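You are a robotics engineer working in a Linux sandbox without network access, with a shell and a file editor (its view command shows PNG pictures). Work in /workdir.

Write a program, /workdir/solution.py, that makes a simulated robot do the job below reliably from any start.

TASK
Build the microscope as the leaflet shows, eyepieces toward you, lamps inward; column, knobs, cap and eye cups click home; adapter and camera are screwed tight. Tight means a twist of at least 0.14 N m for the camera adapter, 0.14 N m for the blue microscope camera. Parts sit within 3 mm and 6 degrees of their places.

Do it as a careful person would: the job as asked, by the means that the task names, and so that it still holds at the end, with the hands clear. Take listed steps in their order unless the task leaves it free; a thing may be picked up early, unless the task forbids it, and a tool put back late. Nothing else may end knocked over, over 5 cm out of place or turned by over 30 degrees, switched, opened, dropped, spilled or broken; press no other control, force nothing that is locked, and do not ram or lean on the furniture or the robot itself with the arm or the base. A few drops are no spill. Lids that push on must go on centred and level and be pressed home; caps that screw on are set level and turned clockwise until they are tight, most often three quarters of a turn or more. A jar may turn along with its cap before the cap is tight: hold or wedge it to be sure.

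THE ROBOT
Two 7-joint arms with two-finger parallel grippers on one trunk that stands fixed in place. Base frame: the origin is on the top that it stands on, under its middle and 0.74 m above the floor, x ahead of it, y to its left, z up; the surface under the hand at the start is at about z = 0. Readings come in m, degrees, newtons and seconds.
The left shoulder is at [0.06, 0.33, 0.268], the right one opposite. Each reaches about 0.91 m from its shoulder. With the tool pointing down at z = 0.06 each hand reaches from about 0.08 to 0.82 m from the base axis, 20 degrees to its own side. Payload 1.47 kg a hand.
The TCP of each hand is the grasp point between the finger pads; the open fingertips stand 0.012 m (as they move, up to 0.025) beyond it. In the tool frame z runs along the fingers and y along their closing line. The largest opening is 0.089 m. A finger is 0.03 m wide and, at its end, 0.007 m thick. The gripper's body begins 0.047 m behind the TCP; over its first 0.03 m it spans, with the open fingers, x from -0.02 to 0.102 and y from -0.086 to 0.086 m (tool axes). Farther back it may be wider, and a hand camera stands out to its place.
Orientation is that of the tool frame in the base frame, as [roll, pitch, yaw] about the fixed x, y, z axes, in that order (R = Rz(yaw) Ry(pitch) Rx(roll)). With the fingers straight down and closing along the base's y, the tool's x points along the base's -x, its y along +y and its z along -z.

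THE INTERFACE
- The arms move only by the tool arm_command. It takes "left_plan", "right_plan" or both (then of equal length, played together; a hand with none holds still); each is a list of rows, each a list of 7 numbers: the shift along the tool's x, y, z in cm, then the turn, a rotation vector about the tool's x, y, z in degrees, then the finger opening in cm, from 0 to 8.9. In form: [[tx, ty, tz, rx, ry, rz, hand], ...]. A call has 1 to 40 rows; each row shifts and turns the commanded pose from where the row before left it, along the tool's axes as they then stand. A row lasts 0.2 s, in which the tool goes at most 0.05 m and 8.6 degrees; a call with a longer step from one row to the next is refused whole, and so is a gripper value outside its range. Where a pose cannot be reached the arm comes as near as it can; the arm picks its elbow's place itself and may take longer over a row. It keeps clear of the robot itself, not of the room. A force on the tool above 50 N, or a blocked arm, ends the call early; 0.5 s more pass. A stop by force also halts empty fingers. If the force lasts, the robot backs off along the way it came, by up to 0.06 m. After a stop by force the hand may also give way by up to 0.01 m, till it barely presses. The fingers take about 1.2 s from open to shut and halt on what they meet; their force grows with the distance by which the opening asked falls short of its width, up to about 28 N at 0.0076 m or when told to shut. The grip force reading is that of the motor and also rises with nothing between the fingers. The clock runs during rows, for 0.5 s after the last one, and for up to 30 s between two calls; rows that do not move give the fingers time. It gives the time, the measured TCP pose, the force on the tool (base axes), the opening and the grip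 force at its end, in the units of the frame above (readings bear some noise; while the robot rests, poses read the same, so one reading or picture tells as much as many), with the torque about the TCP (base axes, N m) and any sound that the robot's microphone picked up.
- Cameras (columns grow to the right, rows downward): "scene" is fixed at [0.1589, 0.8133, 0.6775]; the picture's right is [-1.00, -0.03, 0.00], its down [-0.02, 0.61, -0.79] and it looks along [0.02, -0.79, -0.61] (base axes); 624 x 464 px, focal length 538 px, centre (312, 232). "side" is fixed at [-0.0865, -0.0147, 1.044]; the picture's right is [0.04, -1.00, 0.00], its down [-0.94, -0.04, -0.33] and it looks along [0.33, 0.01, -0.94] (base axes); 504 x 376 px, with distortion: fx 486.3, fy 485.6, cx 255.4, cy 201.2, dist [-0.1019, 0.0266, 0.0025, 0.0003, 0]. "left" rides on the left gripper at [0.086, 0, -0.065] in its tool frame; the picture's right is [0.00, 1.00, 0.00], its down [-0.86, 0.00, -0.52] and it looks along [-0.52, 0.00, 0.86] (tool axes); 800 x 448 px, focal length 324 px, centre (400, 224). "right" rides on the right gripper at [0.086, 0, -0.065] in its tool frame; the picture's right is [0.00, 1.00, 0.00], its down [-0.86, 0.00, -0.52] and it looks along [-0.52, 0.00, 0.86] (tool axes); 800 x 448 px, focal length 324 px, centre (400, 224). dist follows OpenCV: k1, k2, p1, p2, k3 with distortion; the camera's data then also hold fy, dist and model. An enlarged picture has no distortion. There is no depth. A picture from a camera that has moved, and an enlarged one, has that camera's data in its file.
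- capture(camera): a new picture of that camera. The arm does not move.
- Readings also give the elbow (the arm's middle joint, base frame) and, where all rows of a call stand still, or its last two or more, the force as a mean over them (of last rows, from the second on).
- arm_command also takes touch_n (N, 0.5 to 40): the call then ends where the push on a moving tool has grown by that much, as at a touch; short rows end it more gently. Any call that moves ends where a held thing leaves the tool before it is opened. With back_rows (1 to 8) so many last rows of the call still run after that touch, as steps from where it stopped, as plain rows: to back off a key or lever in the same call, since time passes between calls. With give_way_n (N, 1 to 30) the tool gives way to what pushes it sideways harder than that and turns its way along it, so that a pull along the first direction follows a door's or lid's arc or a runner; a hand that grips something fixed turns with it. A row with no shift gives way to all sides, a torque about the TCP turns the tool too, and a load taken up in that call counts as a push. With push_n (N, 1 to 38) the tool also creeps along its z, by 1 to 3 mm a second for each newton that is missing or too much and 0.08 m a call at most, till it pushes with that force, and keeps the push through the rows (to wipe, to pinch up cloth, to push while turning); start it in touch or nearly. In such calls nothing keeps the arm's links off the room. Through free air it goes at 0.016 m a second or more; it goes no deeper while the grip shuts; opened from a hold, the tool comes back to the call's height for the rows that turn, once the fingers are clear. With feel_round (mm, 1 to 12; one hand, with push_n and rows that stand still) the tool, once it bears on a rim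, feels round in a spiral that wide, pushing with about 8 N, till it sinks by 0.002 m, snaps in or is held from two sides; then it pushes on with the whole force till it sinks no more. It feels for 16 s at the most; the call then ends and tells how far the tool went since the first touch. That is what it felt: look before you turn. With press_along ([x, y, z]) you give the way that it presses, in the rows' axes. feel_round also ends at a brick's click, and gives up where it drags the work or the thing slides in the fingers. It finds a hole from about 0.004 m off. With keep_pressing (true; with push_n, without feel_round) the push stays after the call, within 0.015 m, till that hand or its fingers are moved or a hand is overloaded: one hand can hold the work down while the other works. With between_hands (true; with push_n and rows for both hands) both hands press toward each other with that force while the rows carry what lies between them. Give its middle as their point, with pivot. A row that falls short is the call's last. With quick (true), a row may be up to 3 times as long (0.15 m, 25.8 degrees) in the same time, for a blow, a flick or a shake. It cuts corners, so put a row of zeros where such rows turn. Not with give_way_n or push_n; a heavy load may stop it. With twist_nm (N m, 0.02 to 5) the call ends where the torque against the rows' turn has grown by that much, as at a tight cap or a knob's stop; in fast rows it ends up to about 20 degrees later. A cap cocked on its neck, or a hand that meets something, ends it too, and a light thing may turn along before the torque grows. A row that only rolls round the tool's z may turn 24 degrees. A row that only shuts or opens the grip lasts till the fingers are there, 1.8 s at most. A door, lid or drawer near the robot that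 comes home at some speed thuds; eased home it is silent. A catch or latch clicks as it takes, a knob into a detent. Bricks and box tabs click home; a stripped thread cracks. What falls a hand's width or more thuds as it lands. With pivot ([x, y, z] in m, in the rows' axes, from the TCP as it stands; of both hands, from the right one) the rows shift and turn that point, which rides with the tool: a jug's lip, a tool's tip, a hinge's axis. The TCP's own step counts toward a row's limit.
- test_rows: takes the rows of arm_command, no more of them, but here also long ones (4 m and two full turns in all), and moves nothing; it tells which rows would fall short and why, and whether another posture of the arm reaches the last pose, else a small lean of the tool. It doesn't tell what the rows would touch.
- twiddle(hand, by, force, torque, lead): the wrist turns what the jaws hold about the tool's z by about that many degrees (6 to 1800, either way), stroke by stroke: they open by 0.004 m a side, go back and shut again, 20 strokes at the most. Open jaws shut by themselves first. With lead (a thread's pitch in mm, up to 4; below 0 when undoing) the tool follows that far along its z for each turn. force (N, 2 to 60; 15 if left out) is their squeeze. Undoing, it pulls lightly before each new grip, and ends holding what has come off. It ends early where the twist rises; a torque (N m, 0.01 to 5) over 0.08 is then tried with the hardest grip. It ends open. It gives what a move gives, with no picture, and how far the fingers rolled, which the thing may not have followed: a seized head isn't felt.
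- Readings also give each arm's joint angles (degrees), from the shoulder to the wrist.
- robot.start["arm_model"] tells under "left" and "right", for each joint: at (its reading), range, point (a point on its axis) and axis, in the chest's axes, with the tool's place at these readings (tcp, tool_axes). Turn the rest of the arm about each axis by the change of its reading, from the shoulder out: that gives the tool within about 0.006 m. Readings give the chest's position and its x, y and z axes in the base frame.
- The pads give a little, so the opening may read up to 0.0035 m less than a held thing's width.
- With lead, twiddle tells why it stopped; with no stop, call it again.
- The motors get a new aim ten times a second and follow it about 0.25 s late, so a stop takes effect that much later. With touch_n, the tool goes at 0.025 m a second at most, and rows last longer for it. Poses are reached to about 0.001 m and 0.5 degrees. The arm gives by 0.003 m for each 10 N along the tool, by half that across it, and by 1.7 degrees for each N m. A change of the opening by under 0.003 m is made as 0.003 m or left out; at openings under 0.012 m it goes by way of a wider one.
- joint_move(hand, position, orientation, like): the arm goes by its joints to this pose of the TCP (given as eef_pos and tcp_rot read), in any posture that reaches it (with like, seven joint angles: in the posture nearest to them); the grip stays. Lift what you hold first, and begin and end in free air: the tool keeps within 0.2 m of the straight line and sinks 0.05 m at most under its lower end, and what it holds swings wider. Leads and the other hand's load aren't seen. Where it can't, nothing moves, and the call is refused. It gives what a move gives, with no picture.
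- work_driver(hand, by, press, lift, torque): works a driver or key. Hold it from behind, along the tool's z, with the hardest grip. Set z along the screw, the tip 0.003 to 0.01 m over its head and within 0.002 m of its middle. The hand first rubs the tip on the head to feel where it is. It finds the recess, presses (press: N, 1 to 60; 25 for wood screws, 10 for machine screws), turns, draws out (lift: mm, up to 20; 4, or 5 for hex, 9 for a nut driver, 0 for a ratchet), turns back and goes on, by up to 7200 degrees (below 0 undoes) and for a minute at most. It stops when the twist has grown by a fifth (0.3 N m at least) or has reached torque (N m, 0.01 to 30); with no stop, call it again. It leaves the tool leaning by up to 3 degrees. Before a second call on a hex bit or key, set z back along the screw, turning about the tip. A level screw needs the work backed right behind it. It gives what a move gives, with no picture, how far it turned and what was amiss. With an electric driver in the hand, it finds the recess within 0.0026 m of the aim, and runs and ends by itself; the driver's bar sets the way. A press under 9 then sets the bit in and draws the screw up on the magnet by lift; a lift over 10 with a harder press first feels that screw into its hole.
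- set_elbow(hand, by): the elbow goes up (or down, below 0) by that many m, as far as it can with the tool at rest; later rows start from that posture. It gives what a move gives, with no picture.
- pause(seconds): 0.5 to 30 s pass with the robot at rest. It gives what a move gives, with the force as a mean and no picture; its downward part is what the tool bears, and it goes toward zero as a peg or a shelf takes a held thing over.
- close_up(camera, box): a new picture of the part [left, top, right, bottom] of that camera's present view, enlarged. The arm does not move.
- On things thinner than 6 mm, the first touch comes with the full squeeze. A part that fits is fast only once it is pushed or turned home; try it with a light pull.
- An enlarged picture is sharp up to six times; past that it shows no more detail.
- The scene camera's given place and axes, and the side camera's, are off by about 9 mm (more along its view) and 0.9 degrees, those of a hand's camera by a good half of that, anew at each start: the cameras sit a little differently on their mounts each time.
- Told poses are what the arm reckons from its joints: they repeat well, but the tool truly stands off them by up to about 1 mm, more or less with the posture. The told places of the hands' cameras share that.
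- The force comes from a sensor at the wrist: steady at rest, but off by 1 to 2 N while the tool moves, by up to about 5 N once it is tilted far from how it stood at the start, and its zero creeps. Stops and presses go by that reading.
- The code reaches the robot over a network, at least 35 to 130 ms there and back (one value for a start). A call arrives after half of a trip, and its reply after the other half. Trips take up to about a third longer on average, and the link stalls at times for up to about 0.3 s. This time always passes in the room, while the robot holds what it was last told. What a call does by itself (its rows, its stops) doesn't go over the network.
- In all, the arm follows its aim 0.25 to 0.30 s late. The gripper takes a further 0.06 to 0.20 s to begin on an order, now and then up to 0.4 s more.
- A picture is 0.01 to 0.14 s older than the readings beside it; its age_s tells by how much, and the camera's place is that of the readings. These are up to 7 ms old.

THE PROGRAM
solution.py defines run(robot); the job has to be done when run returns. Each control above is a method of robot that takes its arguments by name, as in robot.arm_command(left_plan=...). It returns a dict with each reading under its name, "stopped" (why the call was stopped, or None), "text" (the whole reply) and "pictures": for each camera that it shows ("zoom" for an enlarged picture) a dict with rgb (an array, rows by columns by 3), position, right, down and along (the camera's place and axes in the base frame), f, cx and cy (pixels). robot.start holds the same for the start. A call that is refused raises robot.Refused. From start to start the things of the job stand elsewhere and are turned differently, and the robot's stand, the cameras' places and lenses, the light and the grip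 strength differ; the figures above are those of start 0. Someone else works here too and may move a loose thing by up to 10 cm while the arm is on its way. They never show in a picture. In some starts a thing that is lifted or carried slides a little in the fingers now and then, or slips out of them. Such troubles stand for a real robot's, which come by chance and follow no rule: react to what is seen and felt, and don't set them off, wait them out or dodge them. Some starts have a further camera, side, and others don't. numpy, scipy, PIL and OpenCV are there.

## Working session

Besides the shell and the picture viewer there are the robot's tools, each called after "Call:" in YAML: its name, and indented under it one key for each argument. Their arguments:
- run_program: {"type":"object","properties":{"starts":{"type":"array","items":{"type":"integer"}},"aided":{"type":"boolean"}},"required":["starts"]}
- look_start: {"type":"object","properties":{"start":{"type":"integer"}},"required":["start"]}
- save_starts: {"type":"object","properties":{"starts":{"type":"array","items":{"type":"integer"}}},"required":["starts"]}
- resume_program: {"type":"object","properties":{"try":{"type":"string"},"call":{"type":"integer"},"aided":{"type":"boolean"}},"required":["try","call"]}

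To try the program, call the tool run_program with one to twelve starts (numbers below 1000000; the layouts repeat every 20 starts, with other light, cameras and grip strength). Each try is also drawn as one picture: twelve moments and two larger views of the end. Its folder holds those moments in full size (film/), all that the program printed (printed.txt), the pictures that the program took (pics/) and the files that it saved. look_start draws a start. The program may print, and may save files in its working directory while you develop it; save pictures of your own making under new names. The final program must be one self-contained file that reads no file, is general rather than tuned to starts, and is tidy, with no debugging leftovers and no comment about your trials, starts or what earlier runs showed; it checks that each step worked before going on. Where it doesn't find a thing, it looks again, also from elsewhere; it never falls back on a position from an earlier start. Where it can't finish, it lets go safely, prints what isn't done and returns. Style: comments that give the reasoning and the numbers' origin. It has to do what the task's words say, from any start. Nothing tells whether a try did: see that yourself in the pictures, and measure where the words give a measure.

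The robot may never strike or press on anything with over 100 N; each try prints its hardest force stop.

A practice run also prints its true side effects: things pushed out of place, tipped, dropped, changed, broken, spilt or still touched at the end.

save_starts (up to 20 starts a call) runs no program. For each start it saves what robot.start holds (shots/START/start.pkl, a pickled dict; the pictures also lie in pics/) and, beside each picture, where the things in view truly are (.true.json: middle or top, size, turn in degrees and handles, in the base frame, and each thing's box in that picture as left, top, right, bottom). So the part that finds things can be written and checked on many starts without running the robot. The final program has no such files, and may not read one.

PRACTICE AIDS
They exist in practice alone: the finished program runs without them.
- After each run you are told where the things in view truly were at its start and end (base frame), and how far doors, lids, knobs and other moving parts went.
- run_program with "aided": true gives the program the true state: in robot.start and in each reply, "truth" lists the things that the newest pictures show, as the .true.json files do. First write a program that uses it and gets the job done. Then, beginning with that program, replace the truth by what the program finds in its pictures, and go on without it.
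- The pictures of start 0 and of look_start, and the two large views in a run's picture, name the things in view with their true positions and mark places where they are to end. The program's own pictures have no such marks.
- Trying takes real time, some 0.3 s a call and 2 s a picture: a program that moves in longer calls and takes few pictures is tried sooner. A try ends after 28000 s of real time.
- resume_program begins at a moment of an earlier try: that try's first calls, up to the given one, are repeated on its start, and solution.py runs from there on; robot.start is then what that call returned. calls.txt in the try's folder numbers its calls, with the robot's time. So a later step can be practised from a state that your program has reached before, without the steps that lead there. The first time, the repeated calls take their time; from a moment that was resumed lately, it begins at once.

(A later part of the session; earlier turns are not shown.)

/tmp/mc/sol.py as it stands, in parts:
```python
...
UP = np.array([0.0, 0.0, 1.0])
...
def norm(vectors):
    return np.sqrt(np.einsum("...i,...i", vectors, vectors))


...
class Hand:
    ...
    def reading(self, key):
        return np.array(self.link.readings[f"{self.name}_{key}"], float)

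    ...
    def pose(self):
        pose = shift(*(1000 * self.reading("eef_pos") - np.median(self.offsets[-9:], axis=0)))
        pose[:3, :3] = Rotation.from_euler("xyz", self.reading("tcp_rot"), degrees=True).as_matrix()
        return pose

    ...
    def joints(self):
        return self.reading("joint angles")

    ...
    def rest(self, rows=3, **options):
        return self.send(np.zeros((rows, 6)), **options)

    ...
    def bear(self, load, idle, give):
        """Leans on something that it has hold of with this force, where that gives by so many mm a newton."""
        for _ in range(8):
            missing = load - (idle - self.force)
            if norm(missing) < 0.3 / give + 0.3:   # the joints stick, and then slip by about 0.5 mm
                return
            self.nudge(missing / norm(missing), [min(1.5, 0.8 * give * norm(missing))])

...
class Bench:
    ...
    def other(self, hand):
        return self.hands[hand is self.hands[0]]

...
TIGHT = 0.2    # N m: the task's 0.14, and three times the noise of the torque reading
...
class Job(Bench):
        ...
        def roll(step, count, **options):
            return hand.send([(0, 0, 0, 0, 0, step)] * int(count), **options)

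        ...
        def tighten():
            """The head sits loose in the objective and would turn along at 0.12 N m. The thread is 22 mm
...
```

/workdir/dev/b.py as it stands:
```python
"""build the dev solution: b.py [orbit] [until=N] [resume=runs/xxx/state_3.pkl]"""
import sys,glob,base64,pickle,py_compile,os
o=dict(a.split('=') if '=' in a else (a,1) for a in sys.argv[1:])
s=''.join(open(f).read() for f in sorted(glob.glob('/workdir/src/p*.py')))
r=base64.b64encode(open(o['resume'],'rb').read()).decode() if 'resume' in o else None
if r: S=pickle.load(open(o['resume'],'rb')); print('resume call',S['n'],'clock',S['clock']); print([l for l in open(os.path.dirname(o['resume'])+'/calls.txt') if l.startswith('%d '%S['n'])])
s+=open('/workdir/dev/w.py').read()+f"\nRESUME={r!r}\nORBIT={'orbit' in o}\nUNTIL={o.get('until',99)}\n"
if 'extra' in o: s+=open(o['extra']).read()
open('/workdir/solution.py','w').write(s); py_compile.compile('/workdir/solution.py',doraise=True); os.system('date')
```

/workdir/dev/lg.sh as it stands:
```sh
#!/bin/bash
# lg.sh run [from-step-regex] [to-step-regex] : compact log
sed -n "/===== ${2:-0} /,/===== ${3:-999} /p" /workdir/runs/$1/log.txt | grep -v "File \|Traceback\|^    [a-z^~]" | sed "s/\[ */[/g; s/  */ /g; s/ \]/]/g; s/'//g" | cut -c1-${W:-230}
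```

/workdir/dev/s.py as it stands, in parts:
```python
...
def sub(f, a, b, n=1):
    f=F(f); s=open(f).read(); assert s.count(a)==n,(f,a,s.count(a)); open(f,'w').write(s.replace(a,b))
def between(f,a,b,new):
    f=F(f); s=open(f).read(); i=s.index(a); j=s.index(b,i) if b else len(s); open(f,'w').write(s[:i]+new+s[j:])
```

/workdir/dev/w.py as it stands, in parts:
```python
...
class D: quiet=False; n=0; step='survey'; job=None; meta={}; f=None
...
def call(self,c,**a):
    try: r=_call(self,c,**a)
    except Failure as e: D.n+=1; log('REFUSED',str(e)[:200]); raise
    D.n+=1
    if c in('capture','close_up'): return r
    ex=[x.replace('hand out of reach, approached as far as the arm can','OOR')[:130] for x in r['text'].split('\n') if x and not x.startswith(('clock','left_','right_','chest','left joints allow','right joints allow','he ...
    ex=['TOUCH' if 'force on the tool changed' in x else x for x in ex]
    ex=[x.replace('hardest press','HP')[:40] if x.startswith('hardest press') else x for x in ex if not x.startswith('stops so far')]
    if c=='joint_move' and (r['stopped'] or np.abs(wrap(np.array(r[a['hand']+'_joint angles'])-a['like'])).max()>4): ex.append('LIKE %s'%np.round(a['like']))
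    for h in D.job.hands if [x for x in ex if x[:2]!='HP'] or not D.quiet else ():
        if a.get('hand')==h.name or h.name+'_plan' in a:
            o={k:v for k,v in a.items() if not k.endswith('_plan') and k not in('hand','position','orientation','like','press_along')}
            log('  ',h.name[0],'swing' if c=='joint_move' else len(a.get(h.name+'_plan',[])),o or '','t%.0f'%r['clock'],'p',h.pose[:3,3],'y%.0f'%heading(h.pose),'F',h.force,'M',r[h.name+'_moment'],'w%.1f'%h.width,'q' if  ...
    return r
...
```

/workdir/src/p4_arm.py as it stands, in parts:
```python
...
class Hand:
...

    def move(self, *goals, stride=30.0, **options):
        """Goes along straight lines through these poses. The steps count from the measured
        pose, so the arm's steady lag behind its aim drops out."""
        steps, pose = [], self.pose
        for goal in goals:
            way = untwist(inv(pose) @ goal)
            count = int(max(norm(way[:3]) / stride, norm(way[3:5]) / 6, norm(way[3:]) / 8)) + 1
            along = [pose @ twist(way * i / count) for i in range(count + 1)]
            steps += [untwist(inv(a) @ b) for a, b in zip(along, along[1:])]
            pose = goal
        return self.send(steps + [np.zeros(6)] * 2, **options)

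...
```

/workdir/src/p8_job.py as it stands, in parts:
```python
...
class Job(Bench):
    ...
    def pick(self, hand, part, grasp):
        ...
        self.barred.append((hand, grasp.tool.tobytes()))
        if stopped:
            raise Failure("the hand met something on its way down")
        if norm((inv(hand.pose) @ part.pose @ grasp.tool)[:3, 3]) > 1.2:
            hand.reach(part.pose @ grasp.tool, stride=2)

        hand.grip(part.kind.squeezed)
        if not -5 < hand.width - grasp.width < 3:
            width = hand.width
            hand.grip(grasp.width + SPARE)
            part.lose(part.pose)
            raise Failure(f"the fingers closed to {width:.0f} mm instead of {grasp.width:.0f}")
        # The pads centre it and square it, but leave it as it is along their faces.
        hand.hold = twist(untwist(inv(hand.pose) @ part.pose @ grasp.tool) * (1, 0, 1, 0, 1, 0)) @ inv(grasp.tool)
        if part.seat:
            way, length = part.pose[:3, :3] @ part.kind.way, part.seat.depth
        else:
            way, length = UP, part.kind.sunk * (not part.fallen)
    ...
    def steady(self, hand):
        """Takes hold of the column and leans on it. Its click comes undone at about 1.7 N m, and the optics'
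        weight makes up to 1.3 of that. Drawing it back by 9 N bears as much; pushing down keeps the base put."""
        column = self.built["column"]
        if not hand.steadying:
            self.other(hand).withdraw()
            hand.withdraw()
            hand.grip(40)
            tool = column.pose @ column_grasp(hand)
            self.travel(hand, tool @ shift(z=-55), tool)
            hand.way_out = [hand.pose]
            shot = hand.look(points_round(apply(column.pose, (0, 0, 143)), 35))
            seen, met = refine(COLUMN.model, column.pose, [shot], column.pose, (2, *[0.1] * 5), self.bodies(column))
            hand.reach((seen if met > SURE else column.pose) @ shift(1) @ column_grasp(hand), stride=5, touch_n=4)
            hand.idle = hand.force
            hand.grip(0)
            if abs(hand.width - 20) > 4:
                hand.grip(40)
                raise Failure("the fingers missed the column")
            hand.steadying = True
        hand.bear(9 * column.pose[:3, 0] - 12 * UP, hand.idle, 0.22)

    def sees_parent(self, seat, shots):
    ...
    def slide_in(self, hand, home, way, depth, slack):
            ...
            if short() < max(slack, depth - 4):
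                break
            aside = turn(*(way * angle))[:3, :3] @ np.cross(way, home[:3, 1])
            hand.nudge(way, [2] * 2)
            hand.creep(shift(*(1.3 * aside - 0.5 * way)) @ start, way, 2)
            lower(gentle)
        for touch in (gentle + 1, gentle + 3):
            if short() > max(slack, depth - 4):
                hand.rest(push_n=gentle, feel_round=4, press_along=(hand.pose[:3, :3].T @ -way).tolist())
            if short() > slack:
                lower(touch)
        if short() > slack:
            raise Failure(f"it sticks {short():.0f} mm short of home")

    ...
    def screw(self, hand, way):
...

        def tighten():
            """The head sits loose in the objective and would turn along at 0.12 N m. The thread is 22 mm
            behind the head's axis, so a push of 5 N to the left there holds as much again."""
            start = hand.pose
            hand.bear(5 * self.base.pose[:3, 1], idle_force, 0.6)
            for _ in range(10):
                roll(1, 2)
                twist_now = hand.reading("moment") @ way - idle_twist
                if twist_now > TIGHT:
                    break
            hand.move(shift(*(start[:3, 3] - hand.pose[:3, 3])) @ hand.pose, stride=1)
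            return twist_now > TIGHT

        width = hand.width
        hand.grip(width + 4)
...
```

```bash
cd /workdir; cut -c1-200 runs/035_start7/log.txt | grep -v " r [0-9]"
```

```text
501 resumed at clock 959.9 960.0
501 start t960 [372.37, 108.24, 173.83] [ 1.1 -0.2  0. ] [0.1, -0.27, 1.04]
502    l 3  t961 p [372.4 108.2 173.7] y90 F [-10.3   0.9   5.2] M [0.15, -0.24, 1.1] w19.9   
503    l 3  t962 p [372.5 108.1 173.8] y90 F [-12.8   3.5   8.9] M [0.17, -0.21, 1.08] w19.9   
504    l 3  t964 p [372.6 108.2 173.7] y90 F [-14.4   1.4  11.9] M [0.17, -0.18, 1.16] w19.9   
505    l 3  t965 p [372.6 108.2 173.7] y90 F [-14.3   1.6  12. ] M [0.16, -0.16, 1.14] w19.9   
506    l 3  t966 p [372.7 108.2 173.7] y90 F [-17.1   1.5  15.5] M [0.12, -0.15, 1.14] w19.9   
507    l 3  t967 p [372.7 108.2 173.7] y90 F [-17.2   1.6  15.4] M [0.11, -0.17, 1.14] w19.9   
508    l 3  t968 p [372.6 108.2 173.7] y90 F [-14.3   1.5  11.8] M [0.09, -0.17, 1.06] w19.9   
509    l 3  t970 p [372.7 108.2 173.7] y90 F [-16.2   1.3  12.6] M [0.11, -0.19, 1.12] w19.9   
509 borne t970 [372.67, 108.24, 173.73] [  9.4  -0.5 -11.2] [0.11, -0.19, 1.12]
510 bear t971 [372.67, 108.24, 173.73] [  9.5  -0.6 -11.1] [0.08, -0.18, 1.12]
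511 bear t974 [372.67, 108.24, 173.73] [  9.4  -0.5 -11.1] [0.08, -0.17, 1.11]
512 bear t978 [372.67, 108.24, 173.63] [  9.3  -0.6 -11.1] [0.09, -0.18, 1.11]
513 bear t987 [372.67, 108.24, 173.63] [  9.2  -0.3 -10.9] [0.07, -0.17, 1.09]
514 other moved t988 [372.67, 108.24, 173.63] [  9.3  -0.4 -10.9] [0.07, -0.18, 1.1]
515 other moved t989 [372.67, 108.24, 173.63] [  9.2  -0.4 -11.1] [0.09, -0.17, 1.11]
516 other moved t990 [372.67, 108.24, 173.63] [  9.1  -0.6 -10.9] [0.06, -0.16, 1.09]
516 borne t990 [372.67, 108.24, 173.63] [  9.1  -0.6 -10.9] [0.06, -0.16, 1.09]
517 other moved t992 [372.67, 108.24, 173.63] [  9.3  -0.4 -10.9] [0.06, -0.18, 1.11]
518 other moved t993 [372.67, 108.24, 173.63] [  9.2  -0.3 -10.8] [0.06, -0.17, 1.1]
519 other moved t994 [372.67, 108.24, 173.63] [  9.   -0.4 -10.9] [0.07, -0.17, 1.07]
520 looked t994 [372.67, 108.24, 173.63] [  9.   -0.4 -10.9] [0.07, -0.17, 1.07]
521 bear t1010 [372.77, 108.24, 173.63] [  9.   -0.4 -10.8] [0.05, -0.18, 1.11]
522    l 3  t1011 p [372.8 108.1 173.6] y90 F [-14.5   1.5  11.6] M [0.05, -0.15, 1.09] w19.9   
523    l 3  t1012 p [372.7 108.2 173.6] y89 F [-11.   -0.6  10.2] M [0.03, -0.14, 1.04] w19.9   
523 light t1012 [372.67, 108.24, 173.63] [ 4.2  1.4 -8.8] [0.03, -0.14, 1.04]
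524    l 8 {'push_n': 12, 'keep_pressing': True} t1014 p [372.6 108.2 173.6] y89 F [-9.7 -0.9  6.9] M [-0.02, -0.19, 1.02] w19.9 q [ -7  -1   7 152  82  79  29] 
524 pressed t1014 [372.57, 108.24, 173.63] [ 2.9  1.7 -5.5] [-0.02, -0.19, 1.02]
525 keep t1016 [372.57, 108.24, 173.63] [ 2.9  1.7 -5.8] [0.01, -0.17, 1.02]
526 keep t1018 [372.57, 108.24, 173.63] [ 2.9  1.9 -5.4] [0.0, -0.19, 1.02]
527 keep t1027 [372.57, 108.24, 173.63] [ 3.5  1.4 -7.1] [0.07, -0.12, 1.06]
528 other moved t1028 [372.57, 108.24, 173.63] [ 4.   1.5 -8.9] [0.06, -0.14, 1.07]
529 other moved t1029 [372.57, 108.24, 173.63] [ 4.   1.6 -8.8] [0.03, -0.15, 1.1]
530 other rolled t1032 [372.57, 108.24, 173.63] [ 3.   1.8 -5.6] [0.01, -0.2, 1.07]
531 other rolled t1034 [372.57, 108.24, 173.63] [ 3.   1.7 -5.7] [-0.01, -0.19, 1.08]
532 keep t1055 [372.57, 108.24, 173.63] [ 3.   1.8 -5.9] [0.02, -0.2, 1.09]
533    l 8 {'push_n': 18, 'keep_pressing': True} t1057 p [372.7 108.2 173.6] y90 F [-13.5  -0.7  14. ] M [0.07, -0.13, 1.16] w19.9 q [ -7  -1   7 152  82  78  29] 
533 pressed t1057 [372.67, 108.24, 173.63] [  6.7   1.5 -12.6] [0.07, -0.13, 1.16]
534 keep t1059 [372.77, 108.34, 173.63] [  6.8   1.5 -12.5] [0.04, -0.14, 1.15]
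535 keep t1061 [372.77, 108.34, 173.63] [  6.7   1.3 -12.6] [0.03, -0.13, 1.11]
536 keep t1070 [372.77, 108.34, 173.63] [  6.7   1.3 -12.6] [0.05, -0.11, 1.1]
537 other moved t1071 [372.77, 108.34, 173.63] [  6.7   1.2 -12.6] [0.03, -0.12, 1.11]
538 other moved t1072 [372.77, 108.34, 173.63] [  6.7   1.3 -12.6] [0.03, -0.14, 1.13]
539 other rolled t1075 [372.77, 108.34, 173.63] [  6.7   1.2 -12.6] [0.03, -0.11, 1.1]
540 other rolled t1077 [372.77, 108.34, 173.63] [  6.6   1.4 -12.6] [0.04, -0.13, 1.11]
541 keep t1098 [372.87, 108.34, 173.53] [  6.8   1.5 -12.7] [0.03, -0.15, 1.14]
542    l 3  t1099 p [372.9 108.3 173.5] y90 F [-13.8  -0.5  13.9] M [-0.01, -0.14, 1.15] w19.9   
542 rested t1099 [372.87, 108.34, 173.53] [  7.    1.3 -12.5] [-0.01, -0.14, 1.15]
543    l 3  t1100 p [372.8 108.3 173.5] y89 F [-11.   -0.7  10.3] M [-0.05, -0.24, 1.12] w19.9   
544    l 3  t1102 p [372.7 108.3 173.6] y89 F [-7.  -1.3  3.9] M [-0.11, -0.29, 1.06] w19.9   
545    l 3  t1103 p [372.7 108.2 173.6] y89 F [-8.3  0.8  4.3] M [-0.12, -0.3, 1.04] w19.9   
546    l 3  t1104 p [372.7 108.2 173.6] y89 F [-8.3  0.6  4.4] M [-0.11, -0.32, 1.05] w19.9   
547    l 3  t1105 p [372.7 108.2 173.6] y90 F [-7.   1.1  1.3] M [-0.12, -0.35, 1.05] w19.9   
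547 eased t1105 [372.67, 108.24, 173.63] [ 0.2 -0.3  0.1] [-0.12, -0.35, 1.05]
```

```bash
cd /workdir; cp -r src src_035; cat > /tmp/e.py <<'E'
exec(open('/workdir/dev/s.py').read())
sub(8,"""        hand.bear(9 * column.pose[:3, 0] - 12 * UP, hand.idle, 0.22)
""","""        load = 9 * column.pose[:3, 0] - 12 * UP
        hand.bear(load, hand.idle, 0.22)
        # Unless the robot is told to keep it up, the push is let off whenever the other hand is stopped.
        hand.press_on(load / norm(load), norm(load) - hand.idle @ load / norm(load), keep_pressing=True)
""")
sub(8,"""hand.rest(push_n=gentle, feel_round=4, press_along=(hand.pose[:3, :3].T @ -way).tolist())""","""hand.press_on(-way, gentle, feel_round=4)""")
sub(4,"""    def move(self, *goals, stride""","""    def press_on(self, way, force, **options):
        return self.rest(push_n=float(force), press_along=(self.pose[:3, :3].T @ way).tolist(), **options)

    def move(self, *goals, stride""")
between(8,"        def tighten():","        width = hand.width\n",'''        def tighten():
            """The head sits loose in the objective, and under its own 5 N it would turn along at 0.1 N m.
            Borne down on by 10 N more, it holds three times that."""
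            hand.bear(-10 * way, idle_force, 0.45)
            for _ in range(12):
                roll(1, 2)
                twist_now = hand.reading("moment") @ way - idle_twist
                if twist_now > TIGHT:
                    break
            roll(-1, 4)   # takes the twist off the wrist; undoing would need as much the other way
            hand.bear(np.zeros(3), idle_force, 0.45)
            return twist_now > TIGHT

''')
s=open('/workdir/dev/w.py').read()
s=s.replace("""h.joints.round().astype(int) if c=='joint_move' or 'push_n' in a else '',ex or '')""","""h.joints.round().astype(int) if c=='joint_move' or 'push_n' in a else '','S%s'%(D.job.other(h).idle-D.job.other(h).force).round().astype(int) if D.job.other(h).steadying else '',ex or '')""")
open('/workdir/dev/w.py','w').write(s)
E
cat dev/s.py; python3 /tmp/e.py; grep -n "def tighten" -A16 src/p8*.py; python3 dev/b.py resume=runs/034_start7/state_13.pkl until=15
```

```text
import glob
def F(k): return glob.glob(f'/workdir/src/p{k}_*.py')[0] if isinstance(k,int) else k
def sub(f, a, b, n=1):
    f=F(f); s=open(f).read(); assert s.count(a)==n,(f,a,s.count(a)); open(f,'w').write(s.replace(a,b))
def between(f,a,b,new):
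    f=F(f); s=open(f).read(); i=s.index(a); j=s.index(b,i) if b else len(s); open(f,'w').write(s[:i]+new+s[j:])
558:        def tighten():
559-            """The head sits loose in the objective, and under its own 5 N it would turn along at 0.1 N m.
560-            Borne down on by 10 N more, it holds three times that."""
561-            hand.bear(-10 * way, idle_force, 0.45)
562-            for _ in range(12):
563-                roll(1, 2)
564-                twist_now = hand.reading("moment") @ way - idle_twist
565-                if twist_now > TIGHT:
566-                    break
567-            roll(-1, 4)   # takes the twist off the wrist; undoing would need as much the other way
568-            hand.bear(np.zeros(3), idle_force, 0.45)
569-            return twist_now > TIGHT
570-
571-        width = hand.width
572-        hand.grip(width + 4)
573-        hand.nudge(-way, [1] * 4)
574-        idle_force, idle_twist, height = hand.force, hand.reading("moment") @ way, hand.pose[2, 3]
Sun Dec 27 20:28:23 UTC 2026
resume call 501 clock 959.9
['501 960.0 s close_up\n']
```

```bash
cd /workdir; cat > /tmp/e.py <<'E'
exec(open('/workdir/dev/s.py').read())
sub(8,"""            roll(-1, 4)   # takes the twist off the wrist; undoing would need as much the other way
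""","")
E
python3 /tmp/e.py; python3 dev/b.py resume=runs/034_start7/state_13.pkl until=15
```

```text
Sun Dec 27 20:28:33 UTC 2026
resume call 501 clock 959.9
['501 960.0 s close_up\n']
```

Call:
resume_program:
  try: "034_start7"
  call: 501

```text
start 7: the program ran to its end; ended at 1430 s after 216 calls; force stops 0; side effects: none; picture: runs/036_start7/film.png
truly, at the start (base frame, m): stage plate middle [0.212, 0.252, 0.009], turned -92.0 degrees; stage clip middle [0.203, 0.335, 0.019], turned -90.0 degrees; stage clip middle [0.203, 0.39, 0.019], turned -90.0 degrees; spot lamp middle [0.272, -0.158, 0.045], turned -90.0 degrees; spot lamp middle [0.272, -0.224, 0.045], turned -90.0 degrees; height spacer middle [0.29, 0.225, 0.025], turned -99.0 degrees; focus arm middle [0.34, 0.314, 0.026], turned -90.0 degrees; objective lens middle [0.39, -0.058, 0.03], turned -90.0 degrees; microscope head middle [0.379, -0.178, 0.056], turned -90.0 degrees; eyepiece middle [0.198, -0.148, 0.03], turned -90.0 degrees; eyepiece middle [0.198, -0.214, 0.03], turned -90.0 degrees; microscope column middle [0.37, 0.402, 0.093], turned -90.0 degrees; focus knob middle [0.19, -0.075, 0.021], turned 0.0 degrees; focus knob middle [0.256, -0.065, 0.021], turned 0.0 degrees; column cap middle [0.402, 0.233, 0.011], turned -92.0 degrees; rubber eye cup middle [0.2, -0.281, 0.013], turned -98.0 degrees
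truly, at the end (base frame, m): stage plate middle [0.262, 0.091, 0.029], turned -92.0 degrees; stage clip middle [0.29, 0.117, 0.038], turned -55.0 degrees; stage clip middle [0.29, 0.063, 0.038], turned -126.0 degrees; spot lamp middle [0.256, 0.148, 0.065], turned -90.0 degrees; spot lamp middle [0.255, 0.033, 0.065], turned 90.0 degrees; height spacer middle [0.375, 0.09, 0.071], turned -90.0 degrees; focus arm middle [0.312, 0.09, 0.113], turned -90.0 degrees; objective lens middle [0.261, 0.09, 0.119], turned -66.0 degrees; microscope head middle [0.249, 0.089, 0.173], turned -88.0 degrees; eyepiece middle [0.198, -0.148, 0.03], turned -88.0 degrees; eyepiece middle [0.198, -0.214, 0.03], turned -90.0 degrees; microscope column middle [0.375, 0.09, 0.113], turned -90.0 degrees; focus knob middle [0.344, 0.059, 0.114], turned 180.0 degrees; focus knob middle [0.345, 0.121, 0.114], turned 180.0 degrees; column cap middle [0.374, 0.09, 0.201], turned -90.0 degrees; rubber eye cup middle [0.2, -0.281, 0.013], turned -98.0 degrees
done ['snap', 'snap', 'snap', 'snap', 'thud'] []
```

```bash
cd /workdir; W=200 bash dev/lg.sh 036_start7 13 99 | sed 's/{push_n: 2, give_way_n: 1.5, twist_nm: 0.08}/RUN/; s/q \[[^]]*\]//' | grep -v "CREEP\| r 1 t\| r 12 t" | cut -c1-150 | head -190
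```

```text
501 ===== 13 camera adapter real 0
501 CHOSE right lean 0/1 w 30 yaw -180 to -150 1.8s
503 r swing t965 p [313.7 -74.5 143.5] y-180 F [0.6 0.3 0.5] M [-0.06, 0.05, 0.0] w43.7  S[1 0 0] 
504 r 4 t967 p [314.1 -73.3 102.6] y-180 F [0.6 0. 0.] M [-0.04, 0.06, -0.01] w43.7 S[1 0 0] 
505 SEE camera adapter [505] True met [0.88] moved [0.8 0.5 -0.2 -0. 0. 0.] at [314.8 -73.5 3.8 -0. 0. 0.1]
506 r 17 {touch_n: 6} t971 p [314.9 -74.3 33.4] y-180 F [0.8 0.4 0.1] M [-0.08, 0.08, 0.0] w43.7 S[1 0 0] 
507 SEE camera adapter [507] True met [0.91] moved [0.1 -0. 0.7 0. -0. -0.] at [314.9 -73.5 4.5 0. 0. 0.1]
507 SEE camera adapter [505, 507] True met [0.9] moved [-0.6 -0. 0.4 0. 0. 0.] at [314.3 -73.5 5. 0. 0. 0.1]
509 r 4 {touch_n: 25} t974 p [314.9 -74.2 41.2] y-180 F [0.6 0.1 -0.6] M [-0.04, 0.06, -0.01] w29.5 S[1 0 0] 
510 r 4 t976 p [315. -73.4 81.] y-180 F [0.2 0.2 -0.4] M [-0.05, 0.0, -0.01] w29.5 S[1 0 0] 
511 r swing t978 p [296.2 7.9 331.6] y-165 F [0.3 0.2 -0.2] M [-0.05, 0.03, 0.0] w29.5  S[1 0 0] 
512 r swing t979 p [278.2 89.7 330.9] y-150 F [0.6 0.1 0.1] M [-0.03, 0.05, 0.0] w29.5  S[1 0 0] [LIKE [63. -2. 0. 102. -1. 79. -147.]]
513 l 3 t980 p [372.6 108.2 173.7] y90 F [-10.5 0.8 5.3] M [0.15, -0.25, 1.14] w19.9 
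514 l 3 t981 p [372.7 108.1 173.8] y90 F [-13. 3.3 8.9] M [0.16, -0.21, 1.14] w19.9 
515 l 3 t982 p [372.8 108.1 173.7] y90 F [-15.8 3.7 12.4] M [0.14, -0.18, 1.13] w19.9 
516 l 3 t984 p [372.8 108.2 173.7] y90 F [-14.2 1.4 11.9] M [0.15, -0.16, 1.09] w19.9 
517 l 3 t985 p [372.8 108.2 173.7] y90 F [-15.5 1.8 14.9] M [0.15, -0.14, 1.14] w19.9 
518 l 3 t986 p [372.8 108.2 173.7] y90 F [-15.4 1.8 14.7] M [0.09, -0.13, 1.13] w19.9 
519 l 3 t987 p [372.9 108.2 173.7] y90 F [-16.1 1.3 12.5] M [0.1, -0.17, 1.09] w19.9 
520 l 3 {push_n: 20.189347982526712, keep_pressing: True} t988 p [372.9 108.2 173.7] y90 F [-16.3 1.1 12.5] M [0.1, -0.18, 1.11] w19.9  
521 SEE microscope head [521] True met [0.91] moved [0.1 0.2 0.2 -0. 0. -0.4] at [260.3 89.8 123.1 0. -0.9 -0.3]
522 r 3 t990 p [278.8 89.4 326.5] y-150 F [0. 0.3 -0.3] M [-0.07, -0.03, 0.0] w29.5 S[9 -1 -11] 
523 r 17 {touch_n: 6} t994 p [280.8 90.6 259.6] y-150 F [0.3 -0.1 -0.1] M [0.0, 0.01, 0.0] w29.5 S[10 0 -11] 
524 SEE microscope head [521, 524] True met [0.85, 0.43, 0.39, 0.34, 0.3, 0.25, 0.22, 0.19, 0.17, 0.1, 0.11] moved [0.1 -0.2 0.4 -0. 0. 0.] at [260.4 
524 HOLD 524 [0.94] moved [-0.2 0. -0. 0. -0.2 -0.]
525 r 5 {touch_n: 5} t998 p [280.2 89.4 252.4] y-150 F [0.4 0. -0.6] M [-0.03, 0.03, -0.01] w29.5 S[10 0 -11] 
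532 r 6 t1008 p [280.9 89.4 239.7] y-150 F [0.1 0.2 0.1] M [-0.06, -0.01, -0.01] w33.6 S[9 0 -11] 
534 r 40 RUN t1024 p [280.9 89.3 239.4] y50 F [-0.8 -0.8 2.3] M [-0.12, -0.01, 0.02] w29.3  S[9 0 -11] 
535 r 30 RUN t1030 p [280.6 89.1 239.1] y-70 F [-0.4 0.1 2.9] M [-0.05, -0.05, 0.03] w29.3  S[9 0 -11] 
536 r 14 {touch_n: 2} t1032 p [280.5 88.8 239.2] y-70 F [-0.1 0. 0.1] M [-0.02, -0.06, -0.02] w29.3 S[9 0 -11] [TOUCH]
539 r 3 t1037 p [280.3 89. 239.3] y-161 F [0.2 0.4 0.4] M [-0.08, 0.0, 0.0] w46.8 S[9 0 -11] 
541 r 40 RUN t1051 p [280.2 89. 238.7] y39 F [0.4 0. 2.6] M [-0.13, 0.05, 0.02] w29.3  S[9 0 -11] 
542 r 27 RUN t1057 p [280.6 89. 238.3] y-69 F [0.2 0.1 2.7] M [-0.1, 0.0, 0.01] w29.3  S[9 0 -10] 
545 r 3 t1062 p [279.8 89.8 237.8] y-159 F [0.5 0.1 0.] M [-0.04, 0.04, 0.0] w46.3 S[9 0 -11] 
547 r 40 RUN t1074 p [280.6 88.8 238.3] y41 F [0.6 -0.1 0.2] M [-0.04, -0.03, -0.01] w29.5  S[9 0 -11] 
548 r 28 RUN t1084 p [280.3 88.1 238.2] y-71 F [0. -0.3 2.4] M [-0.09, 0.03, 0.02] w29.5  S[8 -1 -10] 
551 r 3 t1090 p [280.1 87.9 237.2] y-161 F [0.1 0.3 0.1] M [-0.07, -0.01, 0.0] w46.3 S[10 -1 -14] 
553 r 40 RUN t1104 p [280.4 88. 236.9] y39 F [0. -0.2 2.1] M [-0.06, -0.04, 0.0] w29.5  S[11 -1 -14] 
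554 r 27 RUN t1110 p [280.4 87.7 236.6] y-50 F [0.6 0.5 0.3] M [0.0, 0.0, -0.08] w29.5  S[10 -1 -14] [stopped in row 23 (right hand): 
555 r 3 t1111 p [280.3 87.8 236.6] y-49 F [0. 0.1 2.4] M [-0.06, -0.01, -0.05] w29.5 S[8 0 -10] 
556 r 3 t1113 p [280.3 87.9 236.6] y-49 F [-0.5 -1.5 6.2] M [-0.11, 0.07, -0.04] w29.5 S[10 -1 -14] 
557 r 3 t1114 p [280.3 87.8 236.8] y-49 F [-1.6 -0.7 7.] M [-0.1, 0.02, -0.03] w29.5 S[8 0 -10] 
558 r 3 t1115 p [280.2 87.7 236.8] y-49 F [-0.1 0.1 8.6] M [-0.15, 0.04, -0.01] w29.5 S[10 0 -11] 
559 r 3 t1116 p [280.1 87.7 236.7] y-49 F [-0.6 -0.4 10.1] M [-0.15, 0.03, 0.0] w29.5 S[10 -1 -11] 
560 r 2 t1117 p [280.1 87.6 236.7] y-51 F [0.2 -0.5 10.5] M [-0.2, 0.17, 0.12] w29.5 S[10 -1 -11] 
561 r 2 t1118 p [280.2 87.6 236.7] y-53 F [-0.5 -0.6 10.1] M [-0.11, -0.11, 0.14] w29.5 S[10 -1 -11] 
562 r 2 t1119 p [280.2 87.6 236.7] y-55 F [-0.5 -0.2 10.2] M [-0.2, -0.11, 0.15] w29.5 S[9 0 -11] 
563 r 2 t1120 p [280.2 87.5 236.7] y-57 F [-0.1 -0.7 10.4] M [-0.15, -0.04, 0.15] w29.5 S[10 0 -11] 
564 r 2 t1121 p [280.2 87.5 236.7] y-59 F [-0.4 -1. 10.9] M [-0.16, -0.05, 0.16] w29.5 S[9 0 -10] 
565 r 2 t1122 p [280.2 87.6 236.7] y-61 F [-0.2 -2.8 10.8] M [-0.13, -0.09, 0.19] w29.5 S[9 -1 -11] 
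566 r 3 t1124 p [280.2 87.4 236.7] y-61 F [-0.1 -0.4 8.8] M [-0.09, -0.09, 0.11] w29.5 S[9 0 -11] 
567 r 3 t1125 p [280.3 87.1 236.5] y-61 F [0.6 1.1 5.3] M [0.01, -0.14, 0.08] w29.5 S[10 0 -11] 
568 r 3 t1126 p [280.2 87.1 236.5] y-61 F [1.2 0.5 3.9] M [0.03, -0.14, 0.06] w29.5 S[10 0 -11] 
569 r 3 t1127 p [280.3 87.2 236.5] y-61 F [0.5 0.4 0.2] M [0.04, -0.14, 0.01] w29.5 S[9 -1 -11] 
571 r 5 t1130 p [278.5 86.6 306.] y-61 F [-0.1 0.3 -0.1] M [-0.08, -0.04, 0.0] w41.5 S[10 -1 -11] 
572 SEE microscope head [572] True met [0.36, 0.21, 0.26, 0.31, 0.19, 0.14, 0.66, 0.11, 0.22, 0.14, 0.11] moved [-0.7 -1.8 0.4 0.2 0. -7.] at [259.8 9
572 SEE camera adapter [572] True met [0.89] moved [-0.4 0.5 0.3 -0.3 0.1 -0.] at [280.3 87.9 207.5 -0.3 -0.9 -0.3]
572 FIT None [-0. 0.3 -0.1 -0.4 0. 7.] head -7.0 0.7
572 ===== 14 camera real 532
572 CHOSE right lean 0/1 w 42 yaw -98 to 173 0.7s
574 r swing t1136 p [355.1 -288.9 112.5] y-98 F [-0.2 -0.1 0.4] M [-0.02, -0.04, 0.0] w55.7  S[9 -1 -11] 
575 SEE microscope camera [575] True met [0.99] moved [-0.2 0.1 2.3 -0. -0. 0.3] at [355.5 -287.8 6.3 -0. -0. 82.2]
576 r 16 {touch_n: 6} t1139 p [355.3 -287. 44.5] y-98 F [0. 0.3 0.3] M [-0.07, -0.02, 0.0] w55.7 S[9 0 -11] 
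577 SEE microscope camera [577] True met [0.99] moved [0.2 -0.4 -0.1 0. 0. 0.1] at [355.7 -288.2 6.2 -0. -0. 82.3]
577 SEE microscope camera [575, 577] True met [0.96] moved [-0.1 0. 0.1 -0. -0. 0.3] at [355.7 -288.2 6.3 -0. -0. 82.6]
579 r 4 {touch_n: 25} t1143 p [355.4 -286.7 51.8] y-98 F [-0.3 0.1 -0.6] M [-0.04, -0.06, 0.0] w42.0 S[9 -1 -11] 
580 r 4 t1145 p [355.6 -286. 92.3] y-98 F [0. 0.5 -1.] M [-0.1, -0.02, 0.0] w42.0 S[9 -1 -11] 
581 r swing t1150 p [277.7 86.9 368.1] y172 F [-0.2 0.4 -1.1] M [-0.09, -0.04, 0.0] w42.0  S[9 0 -10] [LIKE [63. -1. 0. 96. -1. 85. -110.]]
582 l 3 t1151 p [373.3 108.2 173.6] y90 F [-17.5 2. 15.5] M [0.0, -0.15, 1.13] w19.9 
583 l 3 t1152 p [373.2 108.2 173.6] y90 F [-14.2 -0.2 14.] M [-0.05, -0.14, 1.11] w19.9 
584 l 3 t1154 p [373.3 108.2 173.6] y90 F [-16.5 1.2 12.2] M [-0.06, -0.19, 1.11] w19.9 
585 l 3 {push_n: 20.189347982526712, keep_pressing: True} t1155 p [373.3 108.2 173.6] y90 F [-16.4 1.4 12.4] M [-0.01, -0.19, 1.11] w19.9  
586 SEE camera adapter [586] True met [0.89] moved [0.9 0.5 -0.1 0. 0. 0.] at [281.2 87.7 207.1 0.1 -0.9 -7.2]
587 r 3 t1156 p [280. 87.4 362.4] y172 F [-0.4 0.2 -1.1] M [-0.06, -0.08, 0.0] w42.0 S[10 -1 -11] 
588 r 16 {touch_n: 6} t1160 p [280.6 87.6 295.] y173 F [-0.4 0.1 -0.7] M [-0.04, -0.08, 0.0] w42.0 S[10 0 -11] 
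589 SEE camera adapter [586, 589] True met [0.8, 0.42, 0.44, 0.25, 0.24] moved [-0.1 -0.1 0.3 -0. 0. -0.] at [281.1 87.6 207.4 0.1 -0.9 -7.3]
589 HOLD 589 [0.98] moved [0.4 -0.1 1.3 -0. 0.4 -0.]
590 r 4 {touch_n: 5} t1162 p [281. 87.6 290.4] y172 F [-0.2 0.3 -0.6] M [-0.07, -0.05, 0.0] w42.0 S[10 -1 -11] 
597 r 6 t1172 p [281.3 87.6 276.9] y172 F [-0.3 0.4 0.2] M [-0.09, -0.06, 0.0] w46.1 S[9 0 -11] 
599 r 40 RUN t1186 p [279.6 86.8 276.6] y13 F [-2.8 0.7 3.3] M [-0.06, 0.09, 0.03] w42.0  S[9 1 -13] 
600 r 21 RUN t1191 p [280. 87.3 276.3] y-71 F [0.1 0.6 2.8] M [-0.09, -0.01, 0.03] w42.0  S[9 1 -13] 
601 r 14 {touch_n: 2} t1193 p [280. 87.2 276.4] y-71 F [0.1 0.8 0.4] M [-0.07, -0.05, -0.01] w42.0 S[9 2 -14] [TOUCH]
604 r 3 t1198 p [280.3 86.5 275.8] y-162 F [-0.5 0.4 0.4] M [-0.1, -0.1, 0.0] w61.9 S[9 1 -14] 
606 r 40 RUN t1211 p [280.8 86.6 275.2] y38 F [0.3 0.2 2.5] M [-0.09, -0.21, 0.0] w42.0  S[9 1 -13] 
607 r 27 RUN t1217 p [280.4 86.3 274.9] y-70 F [-0.5 -0.4 2.9] M [-0.11, -0.07, 0.01] w42.0  S[9 1 -14] 
610 r 3 t1222 p [280.4 86.1 275.3] y-160 F [-0.1 0.2 0.5] M [-0.06, -0.03, 0.0] w62.4 S[9 1 -13] 
612 r 40 RUN t1236 p [280. 86.3 274.9] y40 F [-0.7 -0.4 2.8] M [-0.11, 0.02, 0.02] w42.0  S[9 1 -13] 
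613 r 28 RUN t1242 p [280.1 86.2 274.5] y-72 F [-0.2 0.6 2.6] M [-0.17, -0.01, 0.02] w42.0  S[9 1 -13] 
616 r 3 t1247 p [280.8 86.4 275.1] y-162 F [0.1 0.3 0.2] M [-0.08, 0.0, -0.01] w61.9 S[9 1 -13] 
618 r 40 RUN t1260 p [279.1 85.6 274.7] y38 F [-1.2 0. 0.8] M [-0.1, 0.13, 0.01] w42.0  S[9 1 -13] 
619 r 27 RUN t1266 p [279. 85.6 274.4] y-70 F [0. 0.3 0.8] M [0.06, 0.04, 0.01] w42.0  S[9 1 -13] 
622 r 3 t1272 p [279. 86.1 273.9] y-160 F [-0.2 0.2 0.] M [-0.06, -0.04, 0.0] w62.4 S[9 1 -13] 
624 r 40 RUN t1276 p [279.4 85.4 273.9] y-174 F [0. 0.4 0.9] M [-0.08, -0.05, -0.06] w42.0  S[9 2 -13] [stopped in row 4 (right hand
625 r 3 t1277 p [279.4 85.4 273.9] y-174 F [-0.1 0. 2.9] M [-0.07, -0.03, -0.07] w42.0 S[9 1 -13] 
626 r 3 t1278 p [279.4 85.6 273.8] y-174 F [-0.8 -1.1 6.1] M [-0.15, 0.01, -0.06] w42.0 S[9 1 -13] 
627 r 3 t1279 p [279.4 85.4 273.8] y-174 F [-1.4 -0.5 7.4] M [-0.12, 0.03, -0.05] w42.0 S[9 2 -13] 
628 r 3 t1280 p [279.3 85.2 273.7] y-174 F [-0.4 0.2 8.5] M [-0.15, -0.02, -0.05] w42.0 S[9 1 -13] 
629 r 3 t1282 p [279.4 85.4 273.7] y-174 F [-2. -1.1 10.5] M [-0.17, 0.01, -0.05] w42.0 S[9 1 -13] 
630 r 3 t1283 p [279.3 85.2 273.7] y-174 F [-0.9 -0.3 10.] M [-0.16, -0.04, -0.05] w42.0 S[9 1 -13] 
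631 r 2 t1284 p [279.3 85.1 273.7] y-175 F [0.1 0.2 9.7] M [-0.22, -0.08, 0.11] w42.0 S[9 1 -13] 
632 r 2 t1285 p [279.3 85. 273.7] y-177 F [0. 0.1 9.8] M [-0.16, -0.08, 0.12] w42.0 S[9 1 -13] 
633 r 2 t1286 p [279.3 84.9 273.7] y-179 F [0.1 0.1 9.6] M [-0.19, -0.06, 0.13] w42.0 S[9 1 -13] 
634 r 2 t1287 p [279.3 85. 273.7] y179 F [-0.1 -0.2 9.7] M [-0.17, -0.07, 0.14] w42.0 S[9 1 -13] 
635 r 2 t1288 p [279.3 84.8 273.6] y177 F [0.1 -0.1 10.] M [-0.24, -0.01, 0.16] w42.0 S[9 1 -13] 
636 r 2 t1289 p [279.2 84.5 273.6] y175 F [0.2 -0.4 10.] M [-0.22, 0.15, 0.16] w42.0 S[9 1 -13] 
637 r 2 t1290 p [279.2 84.4 273.6] y173 F [-0.6 -0.5 10.] M [-0.26, 0.06, 0.18] w42.0 S[9 1 -13] 
638 r 2 t1291 p [278.9 84.5 273.6] y171 F [0. -2.1 10.6] M [-0.26, 0.13, 0.19] w42.0 S[9 1 -13] 
639 r 2 t1292 p [278.8 84.3 273.6] y169 F [-1.4 -3.4 11.5] M [-0.3, 0.17, 0.18] w42.0 S[9 1 -12] 
640 r 2 t1293 p [278.9 84.5 273.6] y167 F [-1.5 -3.3 11.2] M [-0.27, 0.13, 0.2] w42.0 S[9 1 -13] 
641 r 3 t1294 p [278.7 84. 273.6] y167 F [-0.6 -0.9 8.5] M [-0.16, 0.01, 0.13] w42.0 S[9 1 -13] 
642 r 3 t1295 p [278.7 83.6 273.7] y167 F [0.7 0.9 5.1] M [-0.08, 0.01, 0.08] w42.0 S[9 1 -13] 
643 r 3 t1296 p [278.8 83.9 273.7] y167 F [-0.4 -0.5 4.4] M [-0.06, -0.05, 0.07] w42.0 S[9 1 -13] 
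644 r 3 t1298 p [279. 83.4 273.8] y166 F [-0.8 1.6 0.5] M [0.08, -0.06, 0.02] w42.0 S[8 1 -13] 
645 r 3 t1299 p [279. 83.5 273.8] y166 F [-0.4 0.8 0.3] M [0.04, -0.06, 0.02] w42.0 S[9 1 -13] 
647 r 5 t1302 p [276.9 84.1 343.9] y166 F [-0.4 0.3 0.3] M [-0.08, -0.08, -0.01] w54.0 S[8 1 -13] 
648 SEE camera adapter [648] True met [] moved [0. -0. 0. 0. -0. -0.] at [281.1 87.7 207.2 0.1 -0.9 -7.2]
648 SEE microscope camera [648] True met [0.96] moved [1.3 -2.2 2.9 0.1 0.5 0.5] at [279.3 83.5 236. 0.3 -0.5 -12.9]
648 FIT sits 5.2 mm and 0 degrees off [-0.8 -4.3 2.9 0.1 0.5 -5.7] head -7.0 -0.2
649 r 4 t1303 p [288.1 133.1 368.6] y166 F [-0.2 0.6 0.4] M [-0.13, -0.05, -0.01] w54.0 S[9 2 -13] 
650 SEE camera adapter [648, 650] True met [0.83, 0.22, 0.68, 0.11, 0.83] moved [-0.3 -4.4 -0.1 -0. -0. -0.] at [280.8 83.3 207.1 0.1 -0.9 -7.2]
650 SEE microscope camera [648, 650] True met [0.94] moved [0. 0.6 -0.3 0.8 0.7 0.6] at [279.5 84.1 235.7 1.1 0.1 -12.4]
650 FIT None [-1. 0.7 2.6 0.9 1.1 -5.2] head -7.0 -0.2
651 r swing t1306 p [248.3 88.8 364.9] y180 F [-0.4 0.3 0.4] M [-0.12, -0.09, 0.0] w54.0  S[8 1 -13] [LIKE [66. -3. 0. 98. -0. 85. -114.]]
652 SEE base [652] True met [0.77, 0.53, 0.21, 0.77, 0.45] moved [1.2 0.2 -0.1 -0. -0. -0.1] at [260.9 90.2 24.4 0.1 -0.1 -0.3]
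652 SEE microscope head [652] True met [0.21, 0.19, 0.18, 0.2, 0.18, 0.21, 0.77, 0.19, 0.25, 0.18, 0.12] moved [0.2 0.9 0.7 -0. 0. -11.5] at [261.3 90
652 HEAD -18.5 0.6
653 l 3 t1310 p [373.8 108.3 173.4] y89 F [-12.6 -0.9 8.] M [-0.1, -0.32, 1.22] w19.9 
654 l 3 t1311 p [373.7 108.2 173.4] y89 F [-9.9 -1.1 4.5] M [-0.1, -0.34, 1.15] w19.9 
655 l 3 t1312 p [373.6 108.2 173.5] y89 F [-7.8 -1.2 3.8] M [-0.15, -0.34, 1.12] w19.9 
656 l 3 t1313 p [373.6 108.2 173.5] y89 F [-6.6 -1.4 1.2] M [-0.15, -0.37, 1.13] w19.9 
657 l 3 t1314 p [373.6 108.2 173.5] y89 F [-7.7 1. 1.2] M [-0.13, -0.39, 1.15] w19.9 
658 l 1 t1315 p [373.7 108.1 173.6] y90 F [-7. 1.1 1.3] M [0.13, -0.28, 1.04] w39.6 
659 l 4 t1317 p [372.8 161.5 187.1] y90 F [-7.2 1. 1.2] M [0.12, -0.29, 1.07] w39.6 
661 r swing t1321 p [310.4 53.9 365.3] y56 F [-0.2 0.7 0.9] M [-0.14, -0.08, -0.02] w40.1  [LIKE [28. -4. 7. 109. 45. 87. -33.]]
662 r swing t1323 p [373. 19. 268.] y-91 F [-1. 0.6 0.9] M [-0.14, 0.01, -0.18] w40.1  
663 r 5 t1325 p [374. 18.7 187.8] y-90 F [-0.9 0.3 0.9] M [-0.13, 0.02, -0.15] w40.1 
665 r 14 {touch_n: 4} t1328 p [373.9 72.4 173.9] y-90 F [-1. 0.5 0.9] M [-0.13, 0.01, -0.18] w40.1 
667 r 3 t1331 p [373.4 72.5 173.6] y-90 F [-4.6 -1.8 4.1] M [-0.21, 0.06, -0.1] w19.9 
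668 r 3 t1332 p [373.6 72.5 173.6] y-90 F [-7.6 -2.2 7.] M [-0.29, 0.08, -0.2] w19.9 
669 r 3 t1333 p [373.6 72.5 173.6] y-90 F [-8.2 -1.5 8.3] M [-0.21, 0.12, -0.17] w19.9 
670 r 3 t1335 p [373.6 72.5 173.5] y-90 F [-8.8 -2.1 10.3] M [-0.21, 0.15, -0.14] w19.9 
671 r 3 t1336 p [373.6 72.5 173.5] y-90 F [-8.8 -0.5 9.7] M [-0.05, 0.21, -0.15] w19.9 
672 r 3 t1337 p [373.7 72.5 173.5] y-90 F [-9.5 -0.8 12.] M [-0.14, 0.26, -0.15] w19.9 
673 r 3 t1338 p [373.7 72.5 173.5] y-90 F [-9.3 -1. 12.2] M [-0.15, 0.26, -0.14] w19.9 
674 r 3 t1339 p [373.7 72.5 173.5] y-90 F [-9.3 -0.9 11.8] M [-0.11, 0.25, -0.14] w19.9 
675 r 3 {push_n: 16.305345119440606, keep_pressing: True} t1341 p [373.7 72.5 173.5] y-90 F [-9.2 -1. 11.9] M [-0.1, 0.24, -0.09] w19.9  
676 l 1 t1342 p [372.7 161.4 187.2] y89 F [-7.4 1.3 1.1] M [0.1, -0.3, 1.09] w0.0 S[8 2 -11] 
677 l swing t1344 p [236.9 221. 212.2] y71 F [-5.8 1.1 1.1] M [0.09, -0.25, 0.89] w0.0  S[11 2 -14] 
678 l 11 {touch_n: 3} t1347 p [226.8 181.1 202.4] y70 F [-5.9 0.9 1.7] M [0.18, -0.26, 0.88] w0.0 S[8 2 -11] 
679 l 24 {touch_n: 8} t1350 p [223.6 174.3 200.6] y70 F [-6.7 2.2 1.4] M [0.17, -0.27, 0.88] w0.0 S[8 2 -11] [TOUCH]
680 l 4 t1352 p [236.8 220.4 212.8] y72 F [-5.9 0.8 1.1] M [0.11, -0.26, 0.89] w0.0 S[11 2 -13] 
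681 l swing t1356 p [249.9 90. 404.1] y180 F [-0.9 -0.1 0.1] M [0.0, -0.14, 0.0] w0.0  S[8 2 -11] 
682 l 4 t1358 p [249.8 89.9 363.9] y179 F [-0.7 0.3 -0.1] M [-0.05, -0.13, 0.01] w0.0 S[10 2 -13] 
683 SEE base [683] True met [0.69, 0.45, 0.32, 0.72, 0.31] moved [-0.2 1.1 -0.1 -0. 0. 0.1] at [260.7 91.3 24.3 0.1 -0.1 -0.3]
683 SEE microscope head [683] True met [0.41, 0.25, 0.35, 0.19, 0.81, 0.29, 0.14, 0.15, 0.13, 0.15, 0.1] moved [0.6 -1.1 -0.8 -0. 0. 3.1] at [261.3 90
683 HEAD -15.4 -0.7
684 r 3 t1361 p [373.8 72.5 173.4] y-90 F [-8.7 0.4 11.2] M [-0.02, 0.23, -0.02] w19.9 
685 r 3 t1362 p [373.8 72.4 173.4] y-90 F [-9.6 -0.1 13.2] M [-0.05, 0.26, -0.08] w19.9 
686 r 3 {push_n: 16.304976394938155, keep_pressing: True} t1363 p [373.8 72.4 173.4] y-90 F [-9.5 0. 13.3] M [-0.06, 0.25, -0.06] w19.9  
687 l 1 t1364 p [249.8 89.9 364.] y179 F [-0.8 0.4 -0.2] M [-0.06, -0.13, 0.0] w0.0 S[8 1 -12] 
688 l swing t1368 p [236.5 219.9 250.2] y71 F [-5.8 0.7 1.4] M [0.15, -0.26, 0.87] w0.0  S[8 1 -12] 
689 l 4 t1369 p [236.5 218.9 210.] y71 F [-5.8 0.9 1.5] M [0.17, -0.25, 0.87] w0.0 S[8 1 -12] 
690 l 11 {touch_n: 3} t1372 p [226.2 180.3 201.6] y70 F [-6.3 1. 1.7] M [0.19, -0.27, 0.96] w0.0 S[8 1 -12] 
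691 l 24 {touch_n: 8} t1378 p [220.6 160.2 197.6] y70 F [-7.5 5.7 3.6] M [0.04, -0.26, 0.81] w0.0 S[8 1 -12] 
692 l 5 t1379 p [236.7 218.4 209.4] y71 F [-6.1 0.8 1.5] M [0.16, -0.28, 0.91] w0.0 S[8 0 -12] 
693 l swing t1383 p [249.6 90.7 403.9] y180 F [-0.9 0.3 -0.1] M [-0.05, -0.14, 0.01] w0.0  S[8 1 -12] 
694 l 4 t1385 p [249.5 91.7 364.3] y180 F [-0.8 0.3 0.2] M [-0.05, -0.15, 0.0] w0.0 S[8 0 -12] 
695 SEE base [695] True met [0.6, 0.55, 0.18, 0.62, 0.38] moved [0.2 0.5 -0.1 -0. -0. 0.2] at [261. 91.8 24.2 0.1 -0.1 -0.1]
695 SEE microscope head [695] True met [0.23, 0.17, 0.22, 0.17, 0.26, 0.78, 0.12, 0.17, 0.12, 0.1, 0.08] moved [-0.3 -0. -0.1 -0. 0. 8.6] at [261.2 91
695 HEAD -6.7 -0.6
696 r 3 {push_n: 16.304038753089607, keep_pressing: True} t1388 p [373.9 72.4 173.4] y-90 F [-11.1 -1.6 13.6] M [0.04, 0.27, -0.04] w19.9  
697 l 1 t1389 p [249.5 91.7 364.3] y180 F [-0.9 0.4 -0.1] M [-0.06, -0.16, 0.0] w0.0 S[10 2 -12] 
698 l swing t1393 p [234.6 215. 248.7] y72 F [-6. 0.5 1.1] M [0.13, -0.26, 0.88] w0.0  S[8 1 -12] 
699 l 4 t1395 p [235.2 214.3 209.1] y71 F [-5.8 0.8 1.2] M [0.11, -0.25, 0.88] w0.0 S[8 1 -12] 
700 l 11 {touch_n: 3} t1397 p [224.8 175.5 200.5] y71 F [-6.1 0.6 1.5] M [0.15, -0.26, 0.91] w0.0 S[8 1 -12] 
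701 l 20 {touch_n: 8} t1402 p [219.9 159.6 196.5] y71 F [-6.5 3.8 2.1] M [0.12, -0.26, 0.84] w0.0 S[8 1 -12] 
702 l 4 t1403 p [236. 213.2 208.9] y71 F [-5.8 0.5 1.4] M [0.15, -0.25, 0.87] w0.0 S[8 1 -12] 
703 l swing t1408 p [249.8 91.3 404.5] y180 F [-0.9 0.3 0.1] M [-0.05, -0.16, -0.01] w0.0  S[8 0 -12] 
704 l 4 t1409 p [250.3 92.1 363.5] y180 F [-0.8 0.2 0.2] M [-0.03, -0.13, 0.0] w0.0 S[8 1 -12] 
705 SEE base [705] True met [0.51, 0.52, 0.38, 0.32, 0.41] moved [0. -0.1 -0. -0. -0. -0.] at [261. 91.7 24.2 0.1 -0.1 -0.1]
705 SEE microscope head [705] True met [0.18, 0.17, 0.2, 0.15, 0.29, 0.78, 0.12, 0.19, 0.14, 0.1, 0.15] moved [-0. -0.4 -0.2 0. 0. 9.3] at [261.2 90.5
705 HEAD 2.6 -1.0
706 l swing t1414 p [300.2 620.2 349.6] y50 F [-0.9 0.2 0.4] M [-0.03, -0.15, 0.0] w0.0  S[8 1 -12] 
707 r 3 t1416 p [373.8 72.2 173.3] y-90 F [-6.1 1.2 8.5] M [-0.05, 0.23, -0.05] w19.9 
708 r 3 t1417 p [373.8 72.2 173.3] y-90 F [-5.6 1.8 6.2] M [0.03, 0.19, -0.07] w19.9 
709 r 3 t1418 p [373.8 72.1 173.3] y-90 F [-3.1 3.9 3.7] M [-0.01, 0.16, -0.06] w19.9 
710 r 3 t1419 p [373.7 72.2 173.3] y-90 F [-2.7 2.5 3.7] M [0.02, 0.18, 0.02] w19.9 
711 r 3 t1420 p [373.7 72.2 173.4] y-90 F [-2.4 2.2 3.5] M [0.03, 0.13, 0.02] w19.9 
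712 r 3 t1422 p [373.6 72.2 173.4] y-90 F [-2.4 2.2 3.5] M [0.02, 0.15, 0.02] w19.9 
713 r 3 t1423 p [373.6 72.2 173.4] y-90 F [-2.4 1.9 3.4] M [0.05, 0.13, 0.02] w19.9 
```

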